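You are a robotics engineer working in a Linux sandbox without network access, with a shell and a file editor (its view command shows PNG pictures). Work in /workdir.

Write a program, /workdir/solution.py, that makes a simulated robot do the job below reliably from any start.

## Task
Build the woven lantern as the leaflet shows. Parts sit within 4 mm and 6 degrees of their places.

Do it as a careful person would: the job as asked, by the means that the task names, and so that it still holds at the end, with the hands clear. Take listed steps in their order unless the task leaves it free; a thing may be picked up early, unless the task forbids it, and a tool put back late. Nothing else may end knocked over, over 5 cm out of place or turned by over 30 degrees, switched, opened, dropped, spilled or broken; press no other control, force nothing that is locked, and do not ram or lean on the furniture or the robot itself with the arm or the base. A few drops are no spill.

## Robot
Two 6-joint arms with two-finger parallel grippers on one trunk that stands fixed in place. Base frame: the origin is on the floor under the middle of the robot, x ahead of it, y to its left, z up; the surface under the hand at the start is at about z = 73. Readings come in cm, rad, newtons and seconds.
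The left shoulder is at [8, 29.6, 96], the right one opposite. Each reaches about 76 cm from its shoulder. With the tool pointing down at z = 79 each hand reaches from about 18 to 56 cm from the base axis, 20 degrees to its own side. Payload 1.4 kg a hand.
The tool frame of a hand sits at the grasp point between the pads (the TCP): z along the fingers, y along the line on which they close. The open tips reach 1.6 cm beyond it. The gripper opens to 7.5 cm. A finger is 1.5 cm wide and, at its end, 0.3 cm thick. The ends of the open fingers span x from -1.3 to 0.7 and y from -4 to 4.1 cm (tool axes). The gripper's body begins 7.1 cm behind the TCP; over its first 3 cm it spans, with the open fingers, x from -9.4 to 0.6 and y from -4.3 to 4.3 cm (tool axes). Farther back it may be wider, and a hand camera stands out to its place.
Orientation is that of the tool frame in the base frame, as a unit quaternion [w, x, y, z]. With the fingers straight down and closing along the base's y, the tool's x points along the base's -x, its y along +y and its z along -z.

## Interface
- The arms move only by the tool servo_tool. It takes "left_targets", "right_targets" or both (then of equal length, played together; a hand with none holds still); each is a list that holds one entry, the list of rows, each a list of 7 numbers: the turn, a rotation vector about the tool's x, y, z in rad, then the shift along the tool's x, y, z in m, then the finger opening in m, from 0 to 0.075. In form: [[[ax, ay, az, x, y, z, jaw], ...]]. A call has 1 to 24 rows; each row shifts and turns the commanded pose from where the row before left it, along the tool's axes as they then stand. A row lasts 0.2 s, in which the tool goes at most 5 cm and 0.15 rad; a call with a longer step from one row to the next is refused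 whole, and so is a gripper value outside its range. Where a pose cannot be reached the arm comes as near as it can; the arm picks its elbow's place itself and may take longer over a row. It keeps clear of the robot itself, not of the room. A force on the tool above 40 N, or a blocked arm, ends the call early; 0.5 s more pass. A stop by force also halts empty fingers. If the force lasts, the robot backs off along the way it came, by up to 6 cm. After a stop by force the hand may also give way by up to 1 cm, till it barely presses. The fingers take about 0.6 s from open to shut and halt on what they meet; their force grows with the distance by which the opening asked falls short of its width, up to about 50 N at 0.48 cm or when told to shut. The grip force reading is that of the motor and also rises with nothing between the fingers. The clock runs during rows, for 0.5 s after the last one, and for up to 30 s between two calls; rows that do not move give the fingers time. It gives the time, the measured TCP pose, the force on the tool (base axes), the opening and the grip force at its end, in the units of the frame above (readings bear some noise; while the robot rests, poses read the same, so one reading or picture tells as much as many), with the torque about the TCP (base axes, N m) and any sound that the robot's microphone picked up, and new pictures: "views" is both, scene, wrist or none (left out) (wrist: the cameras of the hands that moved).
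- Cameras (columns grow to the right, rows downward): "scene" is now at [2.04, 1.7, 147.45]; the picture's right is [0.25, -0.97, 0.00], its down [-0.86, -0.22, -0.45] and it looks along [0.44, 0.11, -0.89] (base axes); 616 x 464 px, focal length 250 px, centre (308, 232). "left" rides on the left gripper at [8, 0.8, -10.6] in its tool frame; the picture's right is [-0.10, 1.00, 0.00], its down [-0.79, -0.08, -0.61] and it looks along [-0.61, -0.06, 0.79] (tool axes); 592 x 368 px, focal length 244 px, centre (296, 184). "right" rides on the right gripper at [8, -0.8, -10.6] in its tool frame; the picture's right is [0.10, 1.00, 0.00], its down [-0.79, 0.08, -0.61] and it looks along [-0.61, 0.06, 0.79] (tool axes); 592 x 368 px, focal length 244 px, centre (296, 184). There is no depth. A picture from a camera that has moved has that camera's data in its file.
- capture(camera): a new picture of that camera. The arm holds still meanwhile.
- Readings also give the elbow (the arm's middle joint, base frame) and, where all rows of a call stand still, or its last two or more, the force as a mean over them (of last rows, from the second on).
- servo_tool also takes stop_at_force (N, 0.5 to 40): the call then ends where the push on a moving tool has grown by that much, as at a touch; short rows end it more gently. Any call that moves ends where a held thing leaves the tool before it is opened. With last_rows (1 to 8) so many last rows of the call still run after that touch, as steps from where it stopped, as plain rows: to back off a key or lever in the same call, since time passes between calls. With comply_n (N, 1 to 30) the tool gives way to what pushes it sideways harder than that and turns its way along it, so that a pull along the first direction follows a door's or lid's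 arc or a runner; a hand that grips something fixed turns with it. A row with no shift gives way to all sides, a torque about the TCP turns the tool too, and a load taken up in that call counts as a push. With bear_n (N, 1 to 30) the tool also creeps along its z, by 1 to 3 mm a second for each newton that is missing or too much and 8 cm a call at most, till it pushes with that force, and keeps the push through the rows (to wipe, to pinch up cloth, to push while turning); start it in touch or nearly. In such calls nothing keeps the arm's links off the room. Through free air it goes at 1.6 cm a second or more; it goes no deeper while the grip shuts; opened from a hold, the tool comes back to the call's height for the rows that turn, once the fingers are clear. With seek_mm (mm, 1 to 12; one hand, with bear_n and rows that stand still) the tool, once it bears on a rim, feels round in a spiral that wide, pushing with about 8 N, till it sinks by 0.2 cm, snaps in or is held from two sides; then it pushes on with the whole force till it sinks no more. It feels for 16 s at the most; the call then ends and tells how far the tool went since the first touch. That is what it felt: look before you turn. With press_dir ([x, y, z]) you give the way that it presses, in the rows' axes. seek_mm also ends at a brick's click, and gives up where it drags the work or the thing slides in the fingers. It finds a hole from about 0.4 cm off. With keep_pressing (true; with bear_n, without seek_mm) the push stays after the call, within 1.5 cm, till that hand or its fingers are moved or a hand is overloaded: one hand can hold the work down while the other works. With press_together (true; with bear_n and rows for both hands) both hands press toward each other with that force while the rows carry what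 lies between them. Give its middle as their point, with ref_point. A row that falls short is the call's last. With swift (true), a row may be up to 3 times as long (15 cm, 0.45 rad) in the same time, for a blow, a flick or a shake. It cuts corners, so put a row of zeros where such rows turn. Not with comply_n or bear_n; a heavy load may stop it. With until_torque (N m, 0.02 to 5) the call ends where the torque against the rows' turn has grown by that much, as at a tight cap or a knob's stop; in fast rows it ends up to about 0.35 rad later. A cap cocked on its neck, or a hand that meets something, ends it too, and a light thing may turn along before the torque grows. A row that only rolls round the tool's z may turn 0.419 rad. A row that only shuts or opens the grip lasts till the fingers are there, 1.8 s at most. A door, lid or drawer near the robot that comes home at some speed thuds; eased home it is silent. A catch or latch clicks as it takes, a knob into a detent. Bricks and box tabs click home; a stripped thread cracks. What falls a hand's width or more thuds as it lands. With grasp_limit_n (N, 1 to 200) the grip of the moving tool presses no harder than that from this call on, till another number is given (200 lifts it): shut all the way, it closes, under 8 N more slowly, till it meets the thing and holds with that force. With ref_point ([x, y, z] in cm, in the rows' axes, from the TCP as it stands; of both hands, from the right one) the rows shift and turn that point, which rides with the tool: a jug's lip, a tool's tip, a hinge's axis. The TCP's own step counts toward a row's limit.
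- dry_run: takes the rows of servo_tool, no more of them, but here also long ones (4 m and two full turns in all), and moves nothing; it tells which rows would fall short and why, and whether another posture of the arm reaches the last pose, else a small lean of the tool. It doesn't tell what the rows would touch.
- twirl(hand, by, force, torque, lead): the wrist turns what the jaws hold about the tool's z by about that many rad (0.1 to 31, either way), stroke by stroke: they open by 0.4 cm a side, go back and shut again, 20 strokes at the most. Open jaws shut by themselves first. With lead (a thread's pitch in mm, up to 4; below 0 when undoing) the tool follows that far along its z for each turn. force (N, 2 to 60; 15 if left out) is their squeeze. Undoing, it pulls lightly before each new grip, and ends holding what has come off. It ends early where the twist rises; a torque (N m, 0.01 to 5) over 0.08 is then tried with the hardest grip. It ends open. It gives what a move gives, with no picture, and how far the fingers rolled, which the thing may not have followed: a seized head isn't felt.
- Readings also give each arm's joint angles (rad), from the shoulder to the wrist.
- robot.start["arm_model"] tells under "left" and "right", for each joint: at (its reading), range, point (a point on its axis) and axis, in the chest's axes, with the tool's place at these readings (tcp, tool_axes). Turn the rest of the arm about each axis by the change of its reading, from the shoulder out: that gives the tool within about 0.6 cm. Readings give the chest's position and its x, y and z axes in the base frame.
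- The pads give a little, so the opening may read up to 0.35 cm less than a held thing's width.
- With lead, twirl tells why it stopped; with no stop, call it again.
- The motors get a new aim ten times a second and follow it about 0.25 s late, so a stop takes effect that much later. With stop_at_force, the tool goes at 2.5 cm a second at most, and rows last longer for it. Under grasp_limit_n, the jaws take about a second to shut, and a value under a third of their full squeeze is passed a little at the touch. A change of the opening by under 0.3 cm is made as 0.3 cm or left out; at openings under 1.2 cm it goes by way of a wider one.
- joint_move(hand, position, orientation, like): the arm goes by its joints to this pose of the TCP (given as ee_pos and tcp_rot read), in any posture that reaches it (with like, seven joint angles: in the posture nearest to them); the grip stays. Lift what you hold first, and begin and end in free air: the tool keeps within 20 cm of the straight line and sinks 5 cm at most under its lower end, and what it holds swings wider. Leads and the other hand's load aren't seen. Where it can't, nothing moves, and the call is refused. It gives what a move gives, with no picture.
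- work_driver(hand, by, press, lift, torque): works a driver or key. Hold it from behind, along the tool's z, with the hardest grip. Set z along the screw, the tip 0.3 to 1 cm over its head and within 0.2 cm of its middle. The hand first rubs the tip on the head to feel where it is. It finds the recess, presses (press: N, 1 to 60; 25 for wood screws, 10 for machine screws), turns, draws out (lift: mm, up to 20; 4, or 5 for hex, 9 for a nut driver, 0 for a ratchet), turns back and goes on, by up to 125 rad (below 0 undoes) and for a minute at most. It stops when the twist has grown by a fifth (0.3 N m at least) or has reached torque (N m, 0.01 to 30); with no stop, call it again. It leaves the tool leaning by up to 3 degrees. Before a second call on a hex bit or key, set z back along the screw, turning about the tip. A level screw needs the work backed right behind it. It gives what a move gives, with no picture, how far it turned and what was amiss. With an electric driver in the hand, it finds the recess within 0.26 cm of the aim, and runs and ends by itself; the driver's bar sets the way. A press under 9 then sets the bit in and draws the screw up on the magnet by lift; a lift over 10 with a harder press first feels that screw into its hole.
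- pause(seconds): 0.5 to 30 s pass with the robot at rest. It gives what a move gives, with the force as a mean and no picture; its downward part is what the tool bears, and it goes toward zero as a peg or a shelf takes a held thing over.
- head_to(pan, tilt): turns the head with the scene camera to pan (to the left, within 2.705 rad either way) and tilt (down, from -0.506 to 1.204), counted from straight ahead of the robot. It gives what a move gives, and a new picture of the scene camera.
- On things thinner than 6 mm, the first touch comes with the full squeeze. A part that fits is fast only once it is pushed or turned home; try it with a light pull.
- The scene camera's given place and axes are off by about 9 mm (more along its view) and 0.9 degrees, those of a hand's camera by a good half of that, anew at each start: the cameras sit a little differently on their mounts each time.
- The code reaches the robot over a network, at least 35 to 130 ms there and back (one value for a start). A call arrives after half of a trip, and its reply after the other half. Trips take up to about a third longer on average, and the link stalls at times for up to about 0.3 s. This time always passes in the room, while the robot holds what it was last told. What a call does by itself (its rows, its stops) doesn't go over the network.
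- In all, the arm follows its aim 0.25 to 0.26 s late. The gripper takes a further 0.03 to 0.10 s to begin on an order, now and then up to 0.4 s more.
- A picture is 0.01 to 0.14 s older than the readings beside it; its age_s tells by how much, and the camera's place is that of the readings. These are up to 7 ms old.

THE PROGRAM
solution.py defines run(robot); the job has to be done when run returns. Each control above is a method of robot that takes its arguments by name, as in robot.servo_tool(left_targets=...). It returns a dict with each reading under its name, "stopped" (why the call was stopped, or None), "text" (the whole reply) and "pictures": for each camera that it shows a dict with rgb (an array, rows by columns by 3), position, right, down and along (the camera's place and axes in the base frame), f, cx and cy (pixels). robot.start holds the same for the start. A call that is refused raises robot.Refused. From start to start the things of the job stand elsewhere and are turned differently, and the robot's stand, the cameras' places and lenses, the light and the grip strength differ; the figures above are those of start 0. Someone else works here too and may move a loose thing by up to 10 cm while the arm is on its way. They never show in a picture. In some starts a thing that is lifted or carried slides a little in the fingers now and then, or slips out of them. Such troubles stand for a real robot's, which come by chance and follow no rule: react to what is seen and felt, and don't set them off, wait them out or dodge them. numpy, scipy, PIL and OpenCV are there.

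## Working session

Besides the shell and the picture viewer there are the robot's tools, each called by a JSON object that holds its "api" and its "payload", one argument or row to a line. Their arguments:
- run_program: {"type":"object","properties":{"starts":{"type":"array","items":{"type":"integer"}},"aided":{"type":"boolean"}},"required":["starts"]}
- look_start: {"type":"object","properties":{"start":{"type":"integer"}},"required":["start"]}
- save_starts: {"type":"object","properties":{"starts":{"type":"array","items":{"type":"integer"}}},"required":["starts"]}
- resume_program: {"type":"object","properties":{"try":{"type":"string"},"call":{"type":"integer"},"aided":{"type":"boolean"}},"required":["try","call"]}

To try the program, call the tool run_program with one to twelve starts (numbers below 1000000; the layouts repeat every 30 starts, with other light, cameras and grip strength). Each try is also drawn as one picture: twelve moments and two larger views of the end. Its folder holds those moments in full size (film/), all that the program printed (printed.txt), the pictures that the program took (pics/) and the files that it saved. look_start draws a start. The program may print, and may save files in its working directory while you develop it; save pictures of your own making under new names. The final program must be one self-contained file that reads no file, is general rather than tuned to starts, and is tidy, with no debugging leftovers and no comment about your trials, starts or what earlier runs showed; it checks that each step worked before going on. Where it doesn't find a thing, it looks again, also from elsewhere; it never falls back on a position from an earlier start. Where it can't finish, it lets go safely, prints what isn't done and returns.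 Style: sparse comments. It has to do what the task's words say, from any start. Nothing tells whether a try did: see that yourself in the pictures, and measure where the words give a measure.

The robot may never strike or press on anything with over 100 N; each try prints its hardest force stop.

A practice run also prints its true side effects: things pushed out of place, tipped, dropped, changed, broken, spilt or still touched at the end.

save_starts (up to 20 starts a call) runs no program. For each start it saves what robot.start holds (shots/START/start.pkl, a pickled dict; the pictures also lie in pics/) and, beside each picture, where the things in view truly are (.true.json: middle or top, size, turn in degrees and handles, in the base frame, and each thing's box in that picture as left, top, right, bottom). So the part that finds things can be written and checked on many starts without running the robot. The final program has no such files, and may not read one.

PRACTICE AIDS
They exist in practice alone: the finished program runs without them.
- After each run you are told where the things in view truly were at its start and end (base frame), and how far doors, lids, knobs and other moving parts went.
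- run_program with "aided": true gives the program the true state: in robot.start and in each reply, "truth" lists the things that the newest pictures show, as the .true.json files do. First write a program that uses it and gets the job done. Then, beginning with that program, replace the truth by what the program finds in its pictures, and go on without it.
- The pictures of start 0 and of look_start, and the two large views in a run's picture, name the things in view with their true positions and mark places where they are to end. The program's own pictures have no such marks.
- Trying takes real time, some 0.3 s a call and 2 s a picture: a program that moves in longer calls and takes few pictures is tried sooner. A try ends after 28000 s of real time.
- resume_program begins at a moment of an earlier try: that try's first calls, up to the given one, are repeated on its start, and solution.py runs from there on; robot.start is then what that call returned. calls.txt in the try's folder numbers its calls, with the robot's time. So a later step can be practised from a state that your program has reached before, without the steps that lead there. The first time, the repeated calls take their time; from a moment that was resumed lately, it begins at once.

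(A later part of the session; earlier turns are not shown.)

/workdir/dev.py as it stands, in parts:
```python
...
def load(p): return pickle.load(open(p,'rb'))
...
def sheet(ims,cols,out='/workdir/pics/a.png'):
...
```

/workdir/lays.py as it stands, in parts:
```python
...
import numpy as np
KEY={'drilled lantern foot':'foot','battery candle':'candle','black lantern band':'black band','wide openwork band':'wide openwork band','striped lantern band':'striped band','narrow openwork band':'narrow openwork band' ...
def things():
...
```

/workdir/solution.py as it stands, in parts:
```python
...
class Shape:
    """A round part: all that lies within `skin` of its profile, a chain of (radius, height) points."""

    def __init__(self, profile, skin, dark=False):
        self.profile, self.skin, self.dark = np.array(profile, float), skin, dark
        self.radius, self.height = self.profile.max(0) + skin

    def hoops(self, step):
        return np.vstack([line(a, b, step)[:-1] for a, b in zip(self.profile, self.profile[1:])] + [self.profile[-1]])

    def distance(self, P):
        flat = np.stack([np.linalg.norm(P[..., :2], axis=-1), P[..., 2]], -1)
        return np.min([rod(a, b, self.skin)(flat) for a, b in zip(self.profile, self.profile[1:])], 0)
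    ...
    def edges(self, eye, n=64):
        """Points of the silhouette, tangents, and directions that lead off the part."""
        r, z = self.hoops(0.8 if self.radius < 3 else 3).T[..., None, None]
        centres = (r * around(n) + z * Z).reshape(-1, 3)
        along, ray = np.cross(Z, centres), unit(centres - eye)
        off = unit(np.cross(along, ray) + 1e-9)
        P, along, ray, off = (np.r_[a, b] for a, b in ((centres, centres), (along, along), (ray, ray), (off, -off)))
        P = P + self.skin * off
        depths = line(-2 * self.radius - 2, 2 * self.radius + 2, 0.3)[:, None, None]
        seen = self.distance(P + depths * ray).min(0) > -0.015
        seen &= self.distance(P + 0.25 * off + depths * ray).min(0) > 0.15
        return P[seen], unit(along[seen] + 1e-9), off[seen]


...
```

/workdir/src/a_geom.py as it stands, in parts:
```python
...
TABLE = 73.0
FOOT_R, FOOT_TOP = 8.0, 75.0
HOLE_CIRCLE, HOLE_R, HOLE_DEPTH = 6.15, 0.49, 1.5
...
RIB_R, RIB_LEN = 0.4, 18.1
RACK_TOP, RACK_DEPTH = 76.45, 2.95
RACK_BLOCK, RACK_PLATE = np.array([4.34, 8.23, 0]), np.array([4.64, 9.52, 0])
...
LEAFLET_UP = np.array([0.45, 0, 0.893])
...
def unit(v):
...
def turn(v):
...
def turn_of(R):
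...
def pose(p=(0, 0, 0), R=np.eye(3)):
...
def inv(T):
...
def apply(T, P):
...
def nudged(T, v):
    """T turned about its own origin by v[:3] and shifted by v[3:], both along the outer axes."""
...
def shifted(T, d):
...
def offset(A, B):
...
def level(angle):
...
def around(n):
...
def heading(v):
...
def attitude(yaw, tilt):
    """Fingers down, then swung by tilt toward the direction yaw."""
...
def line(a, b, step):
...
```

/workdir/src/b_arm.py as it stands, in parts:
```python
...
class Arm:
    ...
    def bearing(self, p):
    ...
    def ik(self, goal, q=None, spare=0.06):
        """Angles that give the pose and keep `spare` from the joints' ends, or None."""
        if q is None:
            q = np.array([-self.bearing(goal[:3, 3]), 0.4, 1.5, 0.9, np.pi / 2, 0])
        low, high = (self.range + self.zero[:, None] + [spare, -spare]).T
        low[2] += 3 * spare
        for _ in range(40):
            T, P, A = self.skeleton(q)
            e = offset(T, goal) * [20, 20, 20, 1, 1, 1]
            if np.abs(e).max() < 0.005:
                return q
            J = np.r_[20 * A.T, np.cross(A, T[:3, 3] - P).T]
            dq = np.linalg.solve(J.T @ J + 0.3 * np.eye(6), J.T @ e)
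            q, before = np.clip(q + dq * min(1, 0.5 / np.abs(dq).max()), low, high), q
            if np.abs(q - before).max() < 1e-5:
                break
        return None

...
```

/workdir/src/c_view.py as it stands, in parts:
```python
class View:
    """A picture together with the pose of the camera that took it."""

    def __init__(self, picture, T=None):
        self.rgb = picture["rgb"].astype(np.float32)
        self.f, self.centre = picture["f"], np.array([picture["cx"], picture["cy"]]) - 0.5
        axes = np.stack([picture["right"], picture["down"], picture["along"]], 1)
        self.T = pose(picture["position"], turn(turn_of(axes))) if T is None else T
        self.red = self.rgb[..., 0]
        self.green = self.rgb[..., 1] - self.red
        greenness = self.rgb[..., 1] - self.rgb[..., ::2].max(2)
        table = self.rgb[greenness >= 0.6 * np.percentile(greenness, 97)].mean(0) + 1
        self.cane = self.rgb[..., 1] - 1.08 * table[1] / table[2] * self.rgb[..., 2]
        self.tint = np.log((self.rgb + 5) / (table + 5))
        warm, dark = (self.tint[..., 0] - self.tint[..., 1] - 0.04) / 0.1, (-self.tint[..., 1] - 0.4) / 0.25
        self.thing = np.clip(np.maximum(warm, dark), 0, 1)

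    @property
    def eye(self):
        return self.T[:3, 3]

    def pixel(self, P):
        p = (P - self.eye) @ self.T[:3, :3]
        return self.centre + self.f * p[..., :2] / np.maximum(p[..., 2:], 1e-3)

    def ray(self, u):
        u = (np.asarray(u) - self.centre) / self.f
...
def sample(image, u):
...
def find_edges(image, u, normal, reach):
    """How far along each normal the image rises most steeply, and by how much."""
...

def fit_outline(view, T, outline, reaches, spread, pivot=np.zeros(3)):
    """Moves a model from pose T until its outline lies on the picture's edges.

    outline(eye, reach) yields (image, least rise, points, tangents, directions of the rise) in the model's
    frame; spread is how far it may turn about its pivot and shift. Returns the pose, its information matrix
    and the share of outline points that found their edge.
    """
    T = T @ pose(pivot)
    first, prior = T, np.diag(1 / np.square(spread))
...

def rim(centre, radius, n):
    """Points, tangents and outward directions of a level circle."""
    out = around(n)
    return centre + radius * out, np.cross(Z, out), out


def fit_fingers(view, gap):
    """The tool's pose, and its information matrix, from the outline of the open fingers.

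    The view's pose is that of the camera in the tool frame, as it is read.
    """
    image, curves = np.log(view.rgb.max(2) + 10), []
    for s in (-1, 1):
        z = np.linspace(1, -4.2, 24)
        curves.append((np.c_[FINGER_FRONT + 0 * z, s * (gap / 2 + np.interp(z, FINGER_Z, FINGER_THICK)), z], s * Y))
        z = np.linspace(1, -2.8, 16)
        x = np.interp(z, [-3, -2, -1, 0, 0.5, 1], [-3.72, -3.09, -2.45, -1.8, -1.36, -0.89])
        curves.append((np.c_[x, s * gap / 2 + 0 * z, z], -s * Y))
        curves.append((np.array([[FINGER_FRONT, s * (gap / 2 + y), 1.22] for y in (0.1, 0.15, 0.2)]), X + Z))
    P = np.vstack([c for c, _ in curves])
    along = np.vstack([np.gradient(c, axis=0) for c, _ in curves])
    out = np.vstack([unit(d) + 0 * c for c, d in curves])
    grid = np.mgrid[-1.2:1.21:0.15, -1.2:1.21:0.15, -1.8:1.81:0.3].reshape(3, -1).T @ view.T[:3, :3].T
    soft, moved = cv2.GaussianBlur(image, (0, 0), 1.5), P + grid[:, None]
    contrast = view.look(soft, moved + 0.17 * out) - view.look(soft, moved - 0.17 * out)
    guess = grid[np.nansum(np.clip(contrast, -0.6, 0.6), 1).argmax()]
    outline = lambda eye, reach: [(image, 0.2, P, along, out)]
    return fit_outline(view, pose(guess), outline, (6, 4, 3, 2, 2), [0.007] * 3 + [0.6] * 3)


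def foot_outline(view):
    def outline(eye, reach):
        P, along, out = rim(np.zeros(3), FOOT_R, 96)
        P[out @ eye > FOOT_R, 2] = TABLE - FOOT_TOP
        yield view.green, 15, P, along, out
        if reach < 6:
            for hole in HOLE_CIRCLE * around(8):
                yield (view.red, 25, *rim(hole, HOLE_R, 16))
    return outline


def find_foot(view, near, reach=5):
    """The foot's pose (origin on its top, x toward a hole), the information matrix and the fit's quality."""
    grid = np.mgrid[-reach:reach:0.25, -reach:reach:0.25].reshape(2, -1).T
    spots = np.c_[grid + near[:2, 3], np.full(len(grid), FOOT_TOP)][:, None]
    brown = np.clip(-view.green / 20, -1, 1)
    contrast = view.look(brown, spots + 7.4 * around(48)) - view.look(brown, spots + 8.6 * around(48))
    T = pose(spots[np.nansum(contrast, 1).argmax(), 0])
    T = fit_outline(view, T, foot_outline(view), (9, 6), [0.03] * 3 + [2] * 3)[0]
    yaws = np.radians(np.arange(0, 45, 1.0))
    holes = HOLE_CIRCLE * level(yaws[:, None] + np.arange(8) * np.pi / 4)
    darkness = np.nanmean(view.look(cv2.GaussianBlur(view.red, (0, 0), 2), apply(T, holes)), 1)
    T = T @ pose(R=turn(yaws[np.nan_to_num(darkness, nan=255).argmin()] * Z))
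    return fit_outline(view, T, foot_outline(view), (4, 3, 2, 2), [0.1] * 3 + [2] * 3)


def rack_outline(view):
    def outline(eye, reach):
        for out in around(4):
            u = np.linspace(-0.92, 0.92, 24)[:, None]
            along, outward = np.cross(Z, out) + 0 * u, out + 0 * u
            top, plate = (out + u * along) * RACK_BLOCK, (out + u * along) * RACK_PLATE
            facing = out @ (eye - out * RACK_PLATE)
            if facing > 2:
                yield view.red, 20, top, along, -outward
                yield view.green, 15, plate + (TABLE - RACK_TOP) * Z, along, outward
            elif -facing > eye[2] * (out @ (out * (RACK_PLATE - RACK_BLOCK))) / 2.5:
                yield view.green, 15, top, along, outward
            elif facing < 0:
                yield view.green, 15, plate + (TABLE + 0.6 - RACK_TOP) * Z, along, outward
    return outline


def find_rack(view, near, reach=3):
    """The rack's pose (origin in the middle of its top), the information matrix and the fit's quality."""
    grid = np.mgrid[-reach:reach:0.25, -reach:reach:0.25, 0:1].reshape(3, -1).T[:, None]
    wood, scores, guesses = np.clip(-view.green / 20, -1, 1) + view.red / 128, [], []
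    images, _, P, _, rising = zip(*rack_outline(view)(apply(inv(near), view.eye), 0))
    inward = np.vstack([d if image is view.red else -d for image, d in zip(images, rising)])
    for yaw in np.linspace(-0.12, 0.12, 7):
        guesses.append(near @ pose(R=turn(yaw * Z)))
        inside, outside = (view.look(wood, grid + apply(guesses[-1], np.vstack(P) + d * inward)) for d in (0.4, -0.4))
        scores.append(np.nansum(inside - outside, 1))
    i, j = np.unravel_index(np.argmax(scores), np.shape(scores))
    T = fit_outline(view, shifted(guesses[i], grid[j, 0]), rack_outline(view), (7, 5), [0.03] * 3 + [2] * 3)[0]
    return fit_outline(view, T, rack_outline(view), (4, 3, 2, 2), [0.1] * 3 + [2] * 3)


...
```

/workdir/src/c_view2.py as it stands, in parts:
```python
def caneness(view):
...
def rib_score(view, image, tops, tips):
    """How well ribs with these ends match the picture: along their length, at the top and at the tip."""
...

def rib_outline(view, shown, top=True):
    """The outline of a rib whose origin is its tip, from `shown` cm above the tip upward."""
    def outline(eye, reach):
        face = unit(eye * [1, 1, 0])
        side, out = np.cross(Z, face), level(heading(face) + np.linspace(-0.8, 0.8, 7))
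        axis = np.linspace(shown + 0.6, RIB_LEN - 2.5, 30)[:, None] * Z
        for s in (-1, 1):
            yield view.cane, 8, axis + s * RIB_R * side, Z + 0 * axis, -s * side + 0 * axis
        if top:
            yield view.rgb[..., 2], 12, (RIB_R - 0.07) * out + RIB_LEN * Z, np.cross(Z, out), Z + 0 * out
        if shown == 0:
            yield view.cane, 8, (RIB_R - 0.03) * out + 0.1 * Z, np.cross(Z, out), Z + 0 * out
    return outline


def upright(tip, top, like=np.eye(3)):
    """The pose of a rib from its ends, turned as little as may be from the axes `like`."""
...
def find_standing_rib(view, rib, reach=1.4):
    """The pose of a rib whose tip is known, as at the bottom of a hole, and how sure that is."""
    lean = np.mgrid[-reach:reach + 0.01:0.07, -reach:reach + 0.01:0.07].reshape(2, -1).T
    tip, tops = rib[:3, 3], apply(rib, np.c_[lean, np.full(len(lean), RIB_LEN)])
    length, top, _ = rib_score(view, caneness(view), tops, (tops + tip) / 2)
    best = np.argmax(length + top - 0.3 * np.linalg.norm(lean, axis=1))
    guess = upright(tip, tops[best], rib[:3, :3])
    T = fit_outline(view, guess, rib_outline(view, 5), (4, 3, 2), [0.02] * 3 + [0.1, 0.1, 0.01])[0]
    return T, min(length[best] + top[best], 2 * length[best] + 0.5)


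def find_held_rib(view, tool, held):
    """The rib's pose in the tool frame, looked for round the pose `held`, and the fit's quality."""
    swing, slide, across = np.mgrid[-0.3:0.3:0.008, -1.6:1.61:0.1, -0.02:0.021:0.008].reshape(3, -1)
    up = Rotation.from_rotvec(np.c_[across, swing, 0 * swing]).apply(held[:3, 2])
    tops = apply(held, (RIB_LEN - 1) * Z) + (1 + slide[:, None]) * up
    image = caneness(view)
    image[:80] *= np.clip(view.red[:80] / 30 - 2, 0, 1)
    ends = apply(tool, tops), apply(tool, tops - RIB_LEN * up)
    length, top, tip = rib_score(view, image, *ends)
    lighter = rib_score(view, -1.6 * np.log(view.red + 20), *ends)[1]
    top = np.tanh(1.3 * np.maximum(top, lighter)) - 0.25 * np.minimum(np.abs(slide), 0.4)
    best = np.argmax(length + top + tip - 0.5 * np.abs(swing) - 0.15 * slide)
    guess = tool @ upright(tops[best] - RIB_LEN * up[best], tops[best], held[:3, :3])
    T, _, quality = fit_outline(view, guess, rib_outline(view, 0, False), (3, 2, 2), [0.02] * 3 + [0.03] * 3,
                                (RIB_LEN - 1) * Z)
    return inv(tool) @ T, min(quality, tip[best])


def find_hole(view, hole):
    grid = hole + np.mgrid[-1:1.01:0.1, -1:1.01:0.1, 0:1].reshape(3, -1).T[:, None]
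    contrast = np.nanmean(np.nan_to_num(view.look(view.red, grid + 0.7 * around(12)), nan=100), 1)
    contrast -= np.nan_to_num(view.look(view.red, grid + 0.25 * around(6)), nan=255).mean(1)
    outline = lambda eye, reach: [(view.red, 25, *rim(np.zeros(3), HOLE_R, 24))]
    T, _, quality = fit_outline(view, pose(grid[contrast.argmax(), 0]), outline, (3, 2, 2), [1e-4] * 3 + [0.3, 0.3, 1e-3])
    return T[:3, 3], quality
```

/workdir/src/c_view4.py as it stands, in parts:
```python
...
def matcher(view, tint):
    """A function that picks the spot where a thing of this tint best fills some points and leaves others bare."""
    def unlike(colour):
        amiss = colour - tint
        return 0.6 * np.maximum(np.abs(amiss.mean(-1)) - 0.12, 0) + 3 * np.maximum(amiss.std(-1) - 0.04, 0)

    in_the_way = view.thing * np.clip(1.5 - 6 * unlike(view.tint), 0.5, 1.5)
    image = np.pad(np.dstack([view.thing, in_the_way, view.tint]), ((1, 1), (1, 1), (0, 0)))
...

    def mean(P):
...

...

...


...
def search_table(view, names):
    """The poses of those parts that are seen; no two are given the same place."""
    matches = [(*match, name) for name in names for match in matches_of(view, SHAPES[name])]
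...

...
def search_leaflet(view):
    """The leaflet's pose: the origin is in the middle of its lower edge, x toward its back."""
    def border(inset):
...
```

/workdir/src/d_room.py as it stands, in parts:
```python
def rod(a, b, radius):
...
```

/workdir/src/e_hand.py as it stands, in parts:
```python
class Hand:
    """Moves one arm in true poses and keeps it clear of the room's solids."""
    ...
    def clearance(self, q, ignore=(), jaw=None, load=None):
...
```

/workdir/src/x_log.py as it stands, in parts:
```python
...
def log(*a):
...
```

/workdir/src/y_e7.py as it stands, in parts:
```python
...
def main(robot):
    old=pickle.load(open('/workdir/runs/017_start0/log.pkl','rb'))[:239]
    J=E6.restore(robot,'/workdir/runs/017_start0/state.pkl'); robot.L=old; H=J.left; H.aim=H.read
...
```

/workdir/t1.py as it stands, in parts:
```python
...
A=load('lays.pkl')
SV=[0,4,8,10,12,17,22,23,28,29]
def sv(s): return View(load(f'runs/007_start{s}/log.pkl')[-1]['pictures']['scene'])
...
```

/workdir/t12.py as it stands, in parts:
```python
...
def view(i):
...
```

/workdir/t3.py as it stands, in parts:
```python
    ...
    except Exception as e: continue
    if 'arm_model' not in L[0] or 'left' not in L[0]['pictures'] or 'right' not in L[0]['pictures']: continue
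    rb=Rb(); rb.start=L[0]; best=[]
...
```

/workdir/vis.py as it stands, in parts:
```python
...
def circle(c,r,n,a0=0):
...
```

```bash
cd /workdir && python3 - <<'E'
from dev import *
L=load('runs/017_start0/log.pkl')
idx=[i for i in range(175,len(L)) if 'left' in L[i].get('pictures',{})]; print(idx)
sheet([cv2.putText(L[i]['pictures']['left']['rgb'].copy(),str(i),(5,20),0,.7,(255,0,255),2) for i in (181,idx[idx.index(181)+1],idx[idx.index(181)+2],207,idx[idx.index(207)+1],idx[idx.index(207)+2],idx[idx.index(230)+1],237,238)],3)
E
```

```text
[175, 176, 181, 182, 186, 188, 189, 194, 195, 199, 201, 202, 207, 208, 211, 213, 214, 219, 220, 223, 225, 226, 230, 231, 234, 236, 237, 238, 239, 244, 245, 248, 250, 251, 252, 253, 254]
```

View /workdir/pics/a.png

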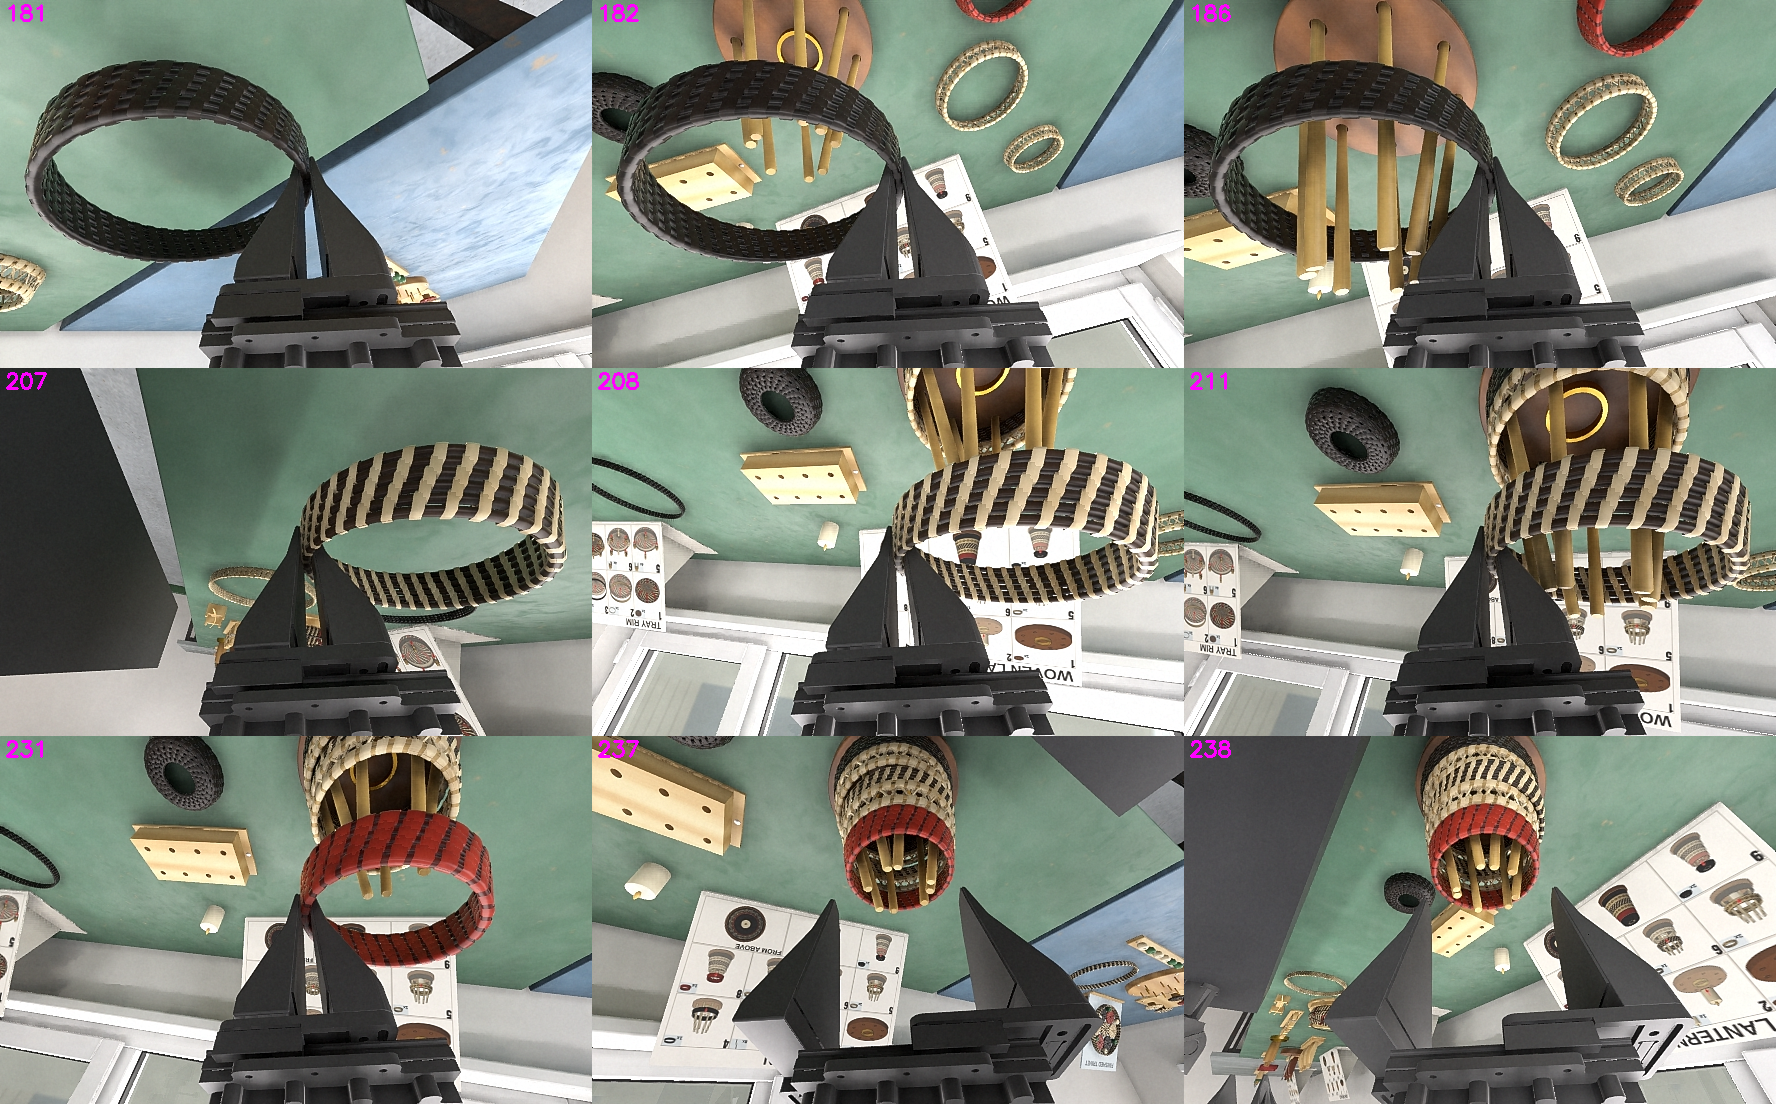

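```bash
cd /workdir && cat > t3.py <<'E'
from dev import *
class Rb: pass
rb=Rb(); rb.start=load('shots/0/start.pkl')
solids={'low':lambda P:P[...,2]-92}
L,R=Hand(rb,'left',solids),Hand(rb,'right',solids); L.other,R.other=R,L
def grip(slant):
    Rm=attitude(0,np.radians(slant)).T; return pose(np.array([-0.2,0,0.3])-(RIB_LEN-1.1)*Rm[:,2],Rm)
def best(H,rib,held):
    out=(-9,)
    for spin in np.radians(np.arange(0,360,20)):
        T=rib@pose(R=turn(spin*Z))@inv(held); q=H.arm.ik(T)
        if q is None: continue
        m=np.min(np.minimum(q-H.arm.range[:,0],H.arm.range[:,1]-q)); c=H.clearance(q,['arm'],2.8)
        s=min(m,c/10)
        if s>out[0]: out=(s,round(np.degrees(spin)),np.degrees(q).round(),round(c,1))
    return out
res=[]
for c in [(x,y,z) for x in(26,32,38) for y in (-5,) for z in(101,107)]:
  for az in(60,90,120):
    for el in(0,25,50):
        d=np.cos(np.radians(el))*level(np.radians(az))+np.sin(np.radians(el))*Z
        rib=upright(c-9*d,c+9*d); a=best(L,rib,grip(21)); 
        if a[0]<0.1: continue
        b=best(R,rib@pose(RIB_LEN*Z,turn(np.pi*X)),grip(35))
        res.append((min(a[0],b[0]),c,az,el,a,b))
res.sort(key=lambda r:-r[0])
for r in res[:12]: print(round(r[0],2),*r[1:4],*r[4][1:],*r[5][1:])
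E
time python3 t3.py
```

```text
0.47 (38, -5, 107) 90 0 0 [ 18.   4. 137. -51.  39.  90.] 10.7 340 [  2. -13. 141. -18.  37.  91.] 10.0
0.45 (32, -5, 107) 90 0 0 [ 22.  -8. 149. -51.  43.  90.] 10.7 320 [  2. -26. 139.  15.  37.  92.] 9.8
0.35 (38, -5, 101) 90 0 0 [ 18.  16. 142. -68.  39.  90.] 4.7 280 [  2.   7. 114.  46.  35.  93.] 4.8
0.3 (32, -5, 101) 90 0 20 [ 22.   1. 153. -53.  42. 101.] 3.2 280 [  2.  -6. 128.  45.  35.  93.] 4.8
0.28 (26, -5, 107) 90 0 0 [ 29. -24. 159. -45.  50.  90.] 10.7 320 [  3. -43. 146.  24.  37.  93.] 9.8
0.26 (32, -5, 107) 120 0 200 [  38.  -29.  159.  -35.   48. -103.] 9.9 300 [  2.  11. 103.  54.  17.  37.] 9.8
0.26 (38, -5, 107) 120 0 220 [ 30. -10. 153. -59.  39. -76.] 10.2 300 [ 2. 25. 85. 60. 17. 36.] 9.8
0.25 (38, -5, 101) 120 0 200 [  30.    0.  157.  -62.   39. -104.] 3.9 280 [ 3. 34. 81. 71. 26. 38.] 3.9
0.19 (26, -5, 107) 120 0 40 [ 69. -44. 164. -26. 119. 101.] 7.7 280 [  4.   5. 106.  73.  26.  40.] 9.6
0.18 (26, -5, 101) 90 0 20 [ 28. -12. 164. -53.  49. 103.] 3.2 280 [  2. -20. 139.  48.  36.  94.] 4.8
0.18 (32, -5, 107) 60 0 20 [18. 26. 86. 60. 16. 56.] 8.0 20 [ 40. -63. 165.  -6. 104. 100.] 5.6
0.18 (26, -5, 107) 60 0 40 [22. 18. 97. 68. 20. 66.] 8.1 20 [ 70. -78. 164.  12. 135. 104.] 4.2
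real	0m7.776s
user	0m7.828s
sys	0m0.088s
```

```bash
cd /workdir && mkdir -p old && cp -r src old/src3 && mv src/y_e*.py old/ && python3 - <<'E'
import re
def sub(p,*pairs):
    s=open(p).read()
    for a,b in pairs:
        assert a in s,(p,a[:60]); s=s.replace(a,b)
    open(p,'w').write(s)
sub('src/a_geom.py',("FOOT_R, FOOT_TOP = 8.0, 75.0","FOOT_R, FOOT_TOP, RING_TOP = 8.0, 75.0, 76.1"))
sub('src/b_arm.py',("q = np.array([-self.bearing(goal[:3, 3]), 0.4,","q = np.array([self.axis[0, 2] * self.bearing(goal[:3, 3]), 0.4,"))
s=open('src/c_view.py').read()
a=s.index('class View'); b=s.index('    @property\n    def eye')
s=s[:a]+'''def table_colour(picture):
    rgb = picture["rgb"].astype(float)
    greenness = rgb[..., 1] - rgb[..., ::2].max(2)
    return rgb[greenness >= 0.6 * np.percentile(greenness, 97)].mean(0) + 1


class View:
    """A picture together with the pose of the camera that took it. What lies behind the hidden balls is unknown."""

    def __init__(self, picture, T=None, table=None, hidden=()):
        self.rgb = picture["rgb"].astype(np.float32)
        self.f, self.centre = picture["f"], np.array([picture["cx"], picture["cy"]]) - 0.5
        axes = np.stack([picture["right"], picture["down"], picture["along"]], 1)
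        self.T = pose(picture["position"], turn(turn_of(axes))) if T is None else T
        table = table_colour(picture) if table is None else table
        mask = np.zeros(self.rgb.shape[:2], np.uint8)
        for ball in hidden:
            depth = (ball[:3] - self.eye) @ self.T[:3, 2]
            if depth > 2 * ball[3]:
                cv2.circle(mask, self.pixel(ball[:3]).round().astype(int).tolist(), int(self.f * ball[3] / depth) + 4, 1, -1)
        self.rgb[mask > 0] = np.nan
        self.red = self.rgb[..., 0]
        self.green = self.rgb[..., 1] - self.red
        self.cane = self.rgb[..., 1] - 1.08 * table[1] / table[2] * self.rgb[..., 2]
        self.tint = np.log((self.rgb + 5) / (table + 5))
        warm, dark = (self.tint[..., 0] - self.tint[..., 1] - 0.04) / 0.1, (-self.tint[..., 1] - 0.4) / 0.25
        self.thing = np.clip(np.maximum(warm, dark), 0, 1)

'''+s[b:]
a=s.index('def fit_outline'); b=s.index('def rim(')
s=s[:a]+'''def fit_outline(views, T, outline, reaches, spread, pivot=np.zeros(3)):
    """Moves a model from pose T until its outline lies on the pictures' edges.

    outline(view, eye, reach) yields (image, least rise, points, tangents, directions of the rise) in the
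    model's frame; spread is how far it may turn about its pivot and shift. Returns the pose, its information
    matrix and the share of outline points that found their edge.
    """
    T = T @ pose(pivot)
    first, prior = T, np.diag(1 / np.square(spread))

    def edges(view, reach):
        for image, least, P, along, rising in outline(view, apply(inv(T), view.eye) + pivot, reach):
            P = P - pivot
            u = view.pixel(apply(T, P))
            normal = unit(view.pixel(apply(T, P + 0.01 * along)) - u + 1e-12)[:, ::-1] * [1, -1]
            normal *= np.sign(np.sum(normal * (view.pixel(apply(T, P + 0.01 * rising)) - u), 1))[:, None]
            shift, rise = find_edges(image, u, normal, reach)
            yield np.c_[P, u + shift[:, None] * normal, normal, rise > least][np.isfinite(sample(image, u))]

    def misses(view, found):
        P, edge, normal, _ = np.split(found[found[:, 7] > 0], [3, 5, 7], 1)
        world = apply(T, P)
        u, depth = view.pixel(world), (world - view.eye) @ view.T[:3, 2]
        slope = np.c_[view.f * normal, -np.sum(normal * (u - view.centre), 1)] / depth[:, None] @ view.T[:3, :3].T
        return np.c_[np.cross(world - T[:3, 3], slope), slope, np.sum((edge - u) * normal, 1)]

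    for reach in reaches:
        found = [np.vstack([np.zeros((0, 8)), *edges(view, reach)]) for view in views]
        for _ in range(4):
            rows = np.vstack(list(map(misses, views, found)))
            J, miss = rows[:, :6], rows[:, 6]
            weight = 4 / (1 + (miss / (0.25 * reach)) ** 2)
            information = J.T @ (J * weight[:, None])
            T = nudged(T, np.linalg.solve(information + prior, J.T @ (weight * miss) - prior @ offset(first, T)))
    return T @ pose(-pivot), information, np.sum(np.abs(miss) < max(1, reach / 2)) / max(sum(map(len, found)), 20)


'''+s[b:]
open('src/c_view.py','w').write(s)
sub('src/c_view.py',
("""    outline = lambda eye, reach: [(image, 0.2, P, along, out)]
    return fit_outline(view, pose(guess), outline,""","""    outline = lambda *_: [(image, 0.2, P, along, out)]
    return fit_outline([view], pose(guess), outline,"""),
("""def foot_outline(view):
    def outline(eye, reach):
        P, along, out = rim(np.zeros(3), FOOT_R, 96)
        P[out @ eye > FOOT_R, 2] = TABLE - FOOT_TOP
        yield view.green, 15, P, along, out
        if reach < 6:
            for hole in HOLE_CIRCLE * around(8):
                yield (view.red, 25, *rim(hole, HOLE_R, 16))
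    return outline
""","""def foot_rim(view, eye, reach):
    P, along, out = rim(np.zeros(3), FOOT_R, 96)
    P[out @ eye > FOOT_R, 2] = TABLE - FOOT_TOP
    yield view.green, 15, P, along, out


def foot_outline(view, eye, reach):
    yield from foot_rim(view, eye, reach)
    for hole in HOLE_CIRCLE * around(8):
        yield (view.red, 25, *rim(hole, HOLE_R, 16))
"""),
("fit_outline(view, T, foot_outline(view), (9, 6)","fit_outline([view], T, foot_rim, (9, 6)"),
("fit_outline(view, T, foot_outline(view), (4,","fit_outline([view], T, foot_outline, (4,"),
("zip(*rack_outline(view)(apply(inv(near), view.eye), 0))","zip(*rack_outline(view, apply(inv(near), view.eye), 0))"),
("fit_outline(view, shifted(guesses[i], grid[j, 0]), rack_outline(view),","fit_outline([view], shifted(guesses[i], grid[j, 0]), rack_outline,"),
("fit_outline(view, T, rack_outline(view),","fit_outline([view], T, rack_outline,"))
s=open('src/c_view.py').read()
a=s.index('def rack_outline'); b=s.index('def find_rack')
body=s[a:b].split('\n')[2:-4]
s=s[:a]+'def rack_outline(view, eye, reach):\n'+'\n'.join(l[4:] for l in body)+'\n\n\n'+s[b:]
open('src/c_view.py','w').write(s)
sub('src/c_view2.py',
('def rib_outline(view, shown, top=True):','def rib_outline(shown, top=True):'),('    def outline(eye, reach):','    def outline(view, eye, reach):'),
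('fit_outline(view, guess, rib_outline(view, 5)','fit_outline([view], guess, rib_outline(5)'),
('fit_outline(view, guess, rib_outline(view, 0, False)','fit_outline([view], guess, rib_outline(0, False)'),
('lambda eye, reach: [(view.red, 25','lambda *_: [(view.red, 25'),('fit_outline(view, pose(grid','fit_outline([view], pose(grid'),
('def find_hole(','''def find_offered_rib(views, rib):
    """The pose of a rib that the other hand holds out, from pictures of its free end, and how sure that is."""
    images = [caneness(view) for view in views]

    def scores(tops):
        return np.mean([rib_score(view, image, tops, tops - 5 * rib[:3, 2]) for view, image in zip(views, images)], 0)

    tops = apply(rib, np.mgrid[-2.5:2.51:0.12, -2.5:2.51:0.12, 0:1].reshape(3, -1).T + (RIB_LEN - 1.5) * Z)
    tops = tops[scores(tops)[0].argmax()] + np.arange(-1, 4, 0.1)[:, None] * rib[:3, 2]
    length, top, _ = scores(tops)
    best = np.argmax(length + top)
    guess = shifted(rib, tops[best] - apply(rib, RIB_LEN * Z))
    T = fit_outline(views, guess, rib_outline(8, False), (6, 4, 3, 2), [0.05] * 3 + [0.3] * 3, (RIB_LEN - 1) * Z)[0]
    return T @ pose(((tops[best] - apply(T, RIB_LEN * Z)) @ T[:3, 2]) * Z), length[best] + top[best]


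def find_hole('''))
E
cat > src/c_view3.py <<'E'
class Shape:
    """A round part: all that lies within `skin` of its profile, a chain of (radius, height) points.

    Its tint is its colour against the table's, on a log scale; the mix of colours rises at its edge.
    """

    def __init__(self, profile, skin, tint, mix=(-1, 1, 0)):
        self.profile, self.skin, self.tint, self.mix = np.array(profile, float), skin, tint, np.float32(mix)
        self.radius, self.height = self.profile.max(0) + skin

    def hoops(self, step):
        return np.vstack([line(a, b, step)[:-1] for a, b in zip(self.profile, self.profile[1:])] + [self.profile[-1]])

    def distance(self, P):
        flat = np.stack([np.linalg.norm(P[..., :2], axis=-1), P[..., 2]], -1)
        return np.min([rod(a, b, self.skin)(flat) for a, b in zip(self.profile, self.profile[1:])], 0)

    def solid(self, T):
        return lambda P: self.distance(apply(inv(T), P))

    def balls(self, T):
        P = np.vstack([z * Z + r * around(int(5 * r) + 1) for r, z in self.hoops(2.5)])
        return np.c_[apply(T, P), np.full(len(P), self.skin + 0.1)]

    def edges(self, eye, n=64, step=3.0):
        """Points of the silhouette, tangents, and directions that lead off the part."""
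        r, z = self.hoops(min(step, self.radius / 2)).T[..., None, None]
        centres = (r * around(n) + z * Z).reshape(-1, 3)
        along, ray = np.cross(Z, centres), unit(centres - eye)
        off = unit(np.cross(along, ray) + 1e-9)
        P, along, ray, off = (np.r_[a, b] for a, b in ((centres, centres), (along, along), (ray, ray), (off, -off)))
        P = P + self.skin * off
        depths = line(-2 * self.radius - 2, 2 * self.radius + 2, 0.3)[:, None, None]
        seen = self.distance(P + depths * ray).min(0) > -0.015
        seen &= self.distance(P + 0.25 * off + depths * ray).min(0) > 0.15
        return P[seen], unit(along[seen] + 1e-9), off[seen]

    def outline(self, view, eye, reach):
        yield (view.rgb @ self.mix, 10, *self.edges(eye))

    def template(self, eye):
        """Points that lie just inside the silhouette, and points just outside it."""
        P, _, off = self.edges(eye, 32)
        return P - (0.7 if self.profile[-1, 0] < 1 else 0.3) * off, P + 0.7 * off


def band(k, *looks):
    return Shape([(6.93 - 0.513 * k, 0.26), (6.52 - 0.513 * k, 2.64)], 0.255, *looks)


SHAPES = {
    "foot": Shape([(0.1, 0.2), (7.8, 0.2), (7.8, 1.8), (0.1, 1.8)], 0.2, (0.3, -0.1, -0.15)),
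    "candle": Shape([(0.1, 0.15), (1.75, 0.15), (1.75, 4.85), (0.1, 4.85)], 0.15, (0.55, 0.35, 0.42), (-0.3, 0, -0.7)),
    "black band": band(0, (-1, -1.08, -1.04), (0, 1, 0)),
    "wide openwork band": band(1, (0.38, 0.14, 0.08)),
    "striped band": band(2, (0.02, -0.22, -0.29)),
    "narrow openwork band": band(3, (0.35, 0.1, 0.04)),
    "red band": band(4, (0.06, -0.68, -0.67)),
    "crown": Shape([(4.38, 0.27), (4.1, 1.8), (3.4, 2.35), (0.1, 2.43)], 0.27, (-0.8, -0.95, -0.88), (0, 1, 0)),
}
STACK = list(SHAPES)[2:]


def spots_in(x0, x1, y0, y1, step):
    return np.mgrid[x0:x1:step, y0:y1:step, TABLE:TABLE + 1].reshape(3, -1).T


def matcher(view, tint):
    """A function that picks the spot where a thing of this tint best fills some points and leaves others bare."""
    def unlike(colour):
        amiss = colour - tint
        return 0.6 * np.maximum(np.abs(amiss.mean(-1)) - 0.12, 0) + 3 * np.maximum(amiss.std(-1) - 0.04, 0)

    in_the_way = view.thing * np.clip(1.5 - 6 * unlike(view.tint), 0.5, 1.5)
    image = np.dstack([np.isfinite(view.thing), view.thing, in_the_way, view.tint])
    image = np.pad(np.nan_to_num(image).astype(np.float32), ((1, 1), (1, 1), (0, 0)))

    def mean(P):
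        u = np.clip(view.pixel(P) + 1.5, 0, np.array(image.shape[1::-1]) - 1).astype(int)
        means = image[u[..., 1], u[..., 0]].mean(1)
        return means[:, 1:] / np.maximum(means[:, :1], 0.01), np.minimum(means[:, 0] / 0.6, 1)

    def best(spots, inside, outside):
        (filled, known), (bare, also_known) = mean(spots[:, None] + inside), mean(spots[:, None] + outside)
        score = (filled[:, 0] - bare[:, 1] - unlike(filled[:, 2:])) * known * also_known
        return score.max(), spots[score.argmax()]

    return best


def find_part(view, shape, near, reach):
    """The pose of a round part that lies on the table near a place, and how well it matches."""
    x, y, _ = spot = near[:3, 3]
    best = matcher(view, shape.tint)
    for width in (reach, 1):
        score, spot = best(spots_in(x - width, x + width, y - width, y + width, 0.2), *shape.template(view.eye - spot))
        x, y, _ = spot
    T = fit_outline([view], pose(spot), shape.outline, (8, 5, 4, 3), [0.005] * 3 + [1, 1, 0.3])[0]
    return pose(T[:3, 3]), score


def find_held_part(view, shape, T):
    T, _, quality = fit_outline([view], T, shape.outline, (16, 10, 6, 4, 3, 3), [0.1] * 3 + [1] * 3, shape.height / 2 * Z)
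    return T, quality


def search_table(view, names):
    """The poses of those parts that are seen; no two are given the same place."""
    matches, tile = [], spots_in(0, 12, 0, 12, 0.4) * [1, 1, 0]
    for name in names:
        best = matcher(view, SHAPES[name].tint)
        for corner in spots_in(14, 74, -54, 78, 12):
            inside, outside = SHAPES[name].template(view.eye - corner - [6, 6, 0])
            if len(inside) > 8:
                matches.append((*best(corner + tile, inside, outside), name))
    found = {}
    for score, spot, name in sorted(matches, key=lambda match: -match[0]):
        apart = all(np.linalg.norm(spot - T[:3, 3]) > SHAPES[other].radius for other, T in found.items())
        if score > 0.6 and apart and name not in found:
            found[name] = pose(spot)
    return found


def search_rack(view):
    corners = np.sign(around(8)[1::2])
    border = np.vstack([line(a, b, 0.25) for a, b in zip(corners, np.roll(corners, 1, 0))])
    inside, outside = border * (RACK_BLOCK - 0.8) + 3 * Z, border * (RACK_PLATE + 1.5) + Z
    score, spot = matcher(view, (0.55, 0.22, 0.08))(spots_in(25, 65, -40, 40, 0.5), inside, outside)
    return pose([*spot[:2], RACK_TOP]) if score > 0.4 else None


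def search_leaflet(view):
    """The leaflet's pose: the origin is in the middle of its lower edge, x toward its back."""
    up = np.linspace(1, 10, 10)[:, None] * LEAFLET_UP
    edges = (line(-20 * Y, 20 * Y, 1.2), Y, -LEAFLET_UP), (21 * Y + up, LEAFLET_UP, Y), (-21 * Y + up, LEAFLET_UP, -Y)
    P, along, out = (np.vstack([edge[i] + (i > 0) * 0 * edge[0] for edge in edges]) for i in range(3))
    best, spots, matches = matcher(view, (0.5, 0.3, 0.42)), spots_in(44, 72, -10, 55, 0.7), []
    for yaw in np.arange(-0.6, 0.61, 0.04):
        R = turn(yaw * Z)
        matches.append((*best(spots, (P - 0.9 * out) @ R.T, (P + 1.2 * out) @ R.T), R))
    score, spot, R = max(matches, key=lambda match: match[0])
    outline = lambda *_: [(-view.red, 20, P, along, out)]
    return fit_outline([view], pose(spot, R), outline, (4, 3), [1e-4, 1e-4, 0.1, 1, 1, 1e-3])[0] if score > 0.4 else None


E
rm src/c_view4.py
cat > t2.py <<'E'
from t1 import *
for s in SV:
    v=sv(s); t=time.time()
    K=search_rack(v); K2,_,kq=find_rack(v,K); F=search_leaflet(v); f=search_table(v,SHAPES); Fo=find_foot(v,shifted(f['foot'],2*Z),1)[0]
    print(s,'rack',K[:2,3]-A[s]['ribs'].mean(0),K2[:3,3]-[*A[s]['ribs'].mean(0),RACK_TOP],round(kq,2),f['foot'][:2,3]-A[s]['foot']['centre'][:2],F[:2,3],round(np.degrees(heading(F[:3,0]))),len(f),[n for n in f if n in A[s] and np.linalg.norm(f[n][:2,3]-A[s][n]['centre'][:2])>3.3],round(time.time()-t))
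E
python3 t2.py
```

```text
0 rack [ 1.5 -0.5] [0.85 0.34 1.12] 0.88 [1.2 0.4] [59.64 27.65] 9 8 [] 8
4 rack [ 0.  -1.5] [ 0.58 -0.83 -1.1 ] 0.9 [ 0.1 -0.8] [62.7 12.4] 2 8 [] 9
8 rack [ 0.  -2.5] [-0.11 -1.67 -0.44] 0.9 [ 0.  -1.8] [54.89 28.21] -15 8 [] 8
10 rack [-2.  -1.5] [-2.26 -0.96  0.08] 0.85 [-1.8 -1.1] [54.28 22.3 ] 1 8 [] 8
12 rack [ 1.  -0.5] [-0.3  -0.16  1.48] 0.88 [ 0.9 -0.5] [63.95 21.11] 0 8 [] 8
17 rack [2.5 0. ] [1.12 0.59 1.25] 0.88 [2.3 0.9] [59.53 12.94] -5 8 ['narrow openwork band'] 9
22 rack [ 0.  -0.5] [ 0.16  0.4  -0.71] 0.91 [0.1 0. ] [60.42 17.74] 2 8 [] 8
23 rack [1.  0.5] [ 0.19 -0.21  0.17] 0.86 [ 0.8 -0.2] [66.43 17.91] 0 8 [] 10
28 rack [ 0. -1.] [ 0.01 -1.    0.85] 0.9 [ 0.1 -1.2] [62.91 19.75] 6 8 [] 11
29 rack [ 0.  -0.5] [ 0.11  0.16 -0.68] 0.92 [ 0.1 -0.1] [58.93 27.11] 3 8 [] 11
```

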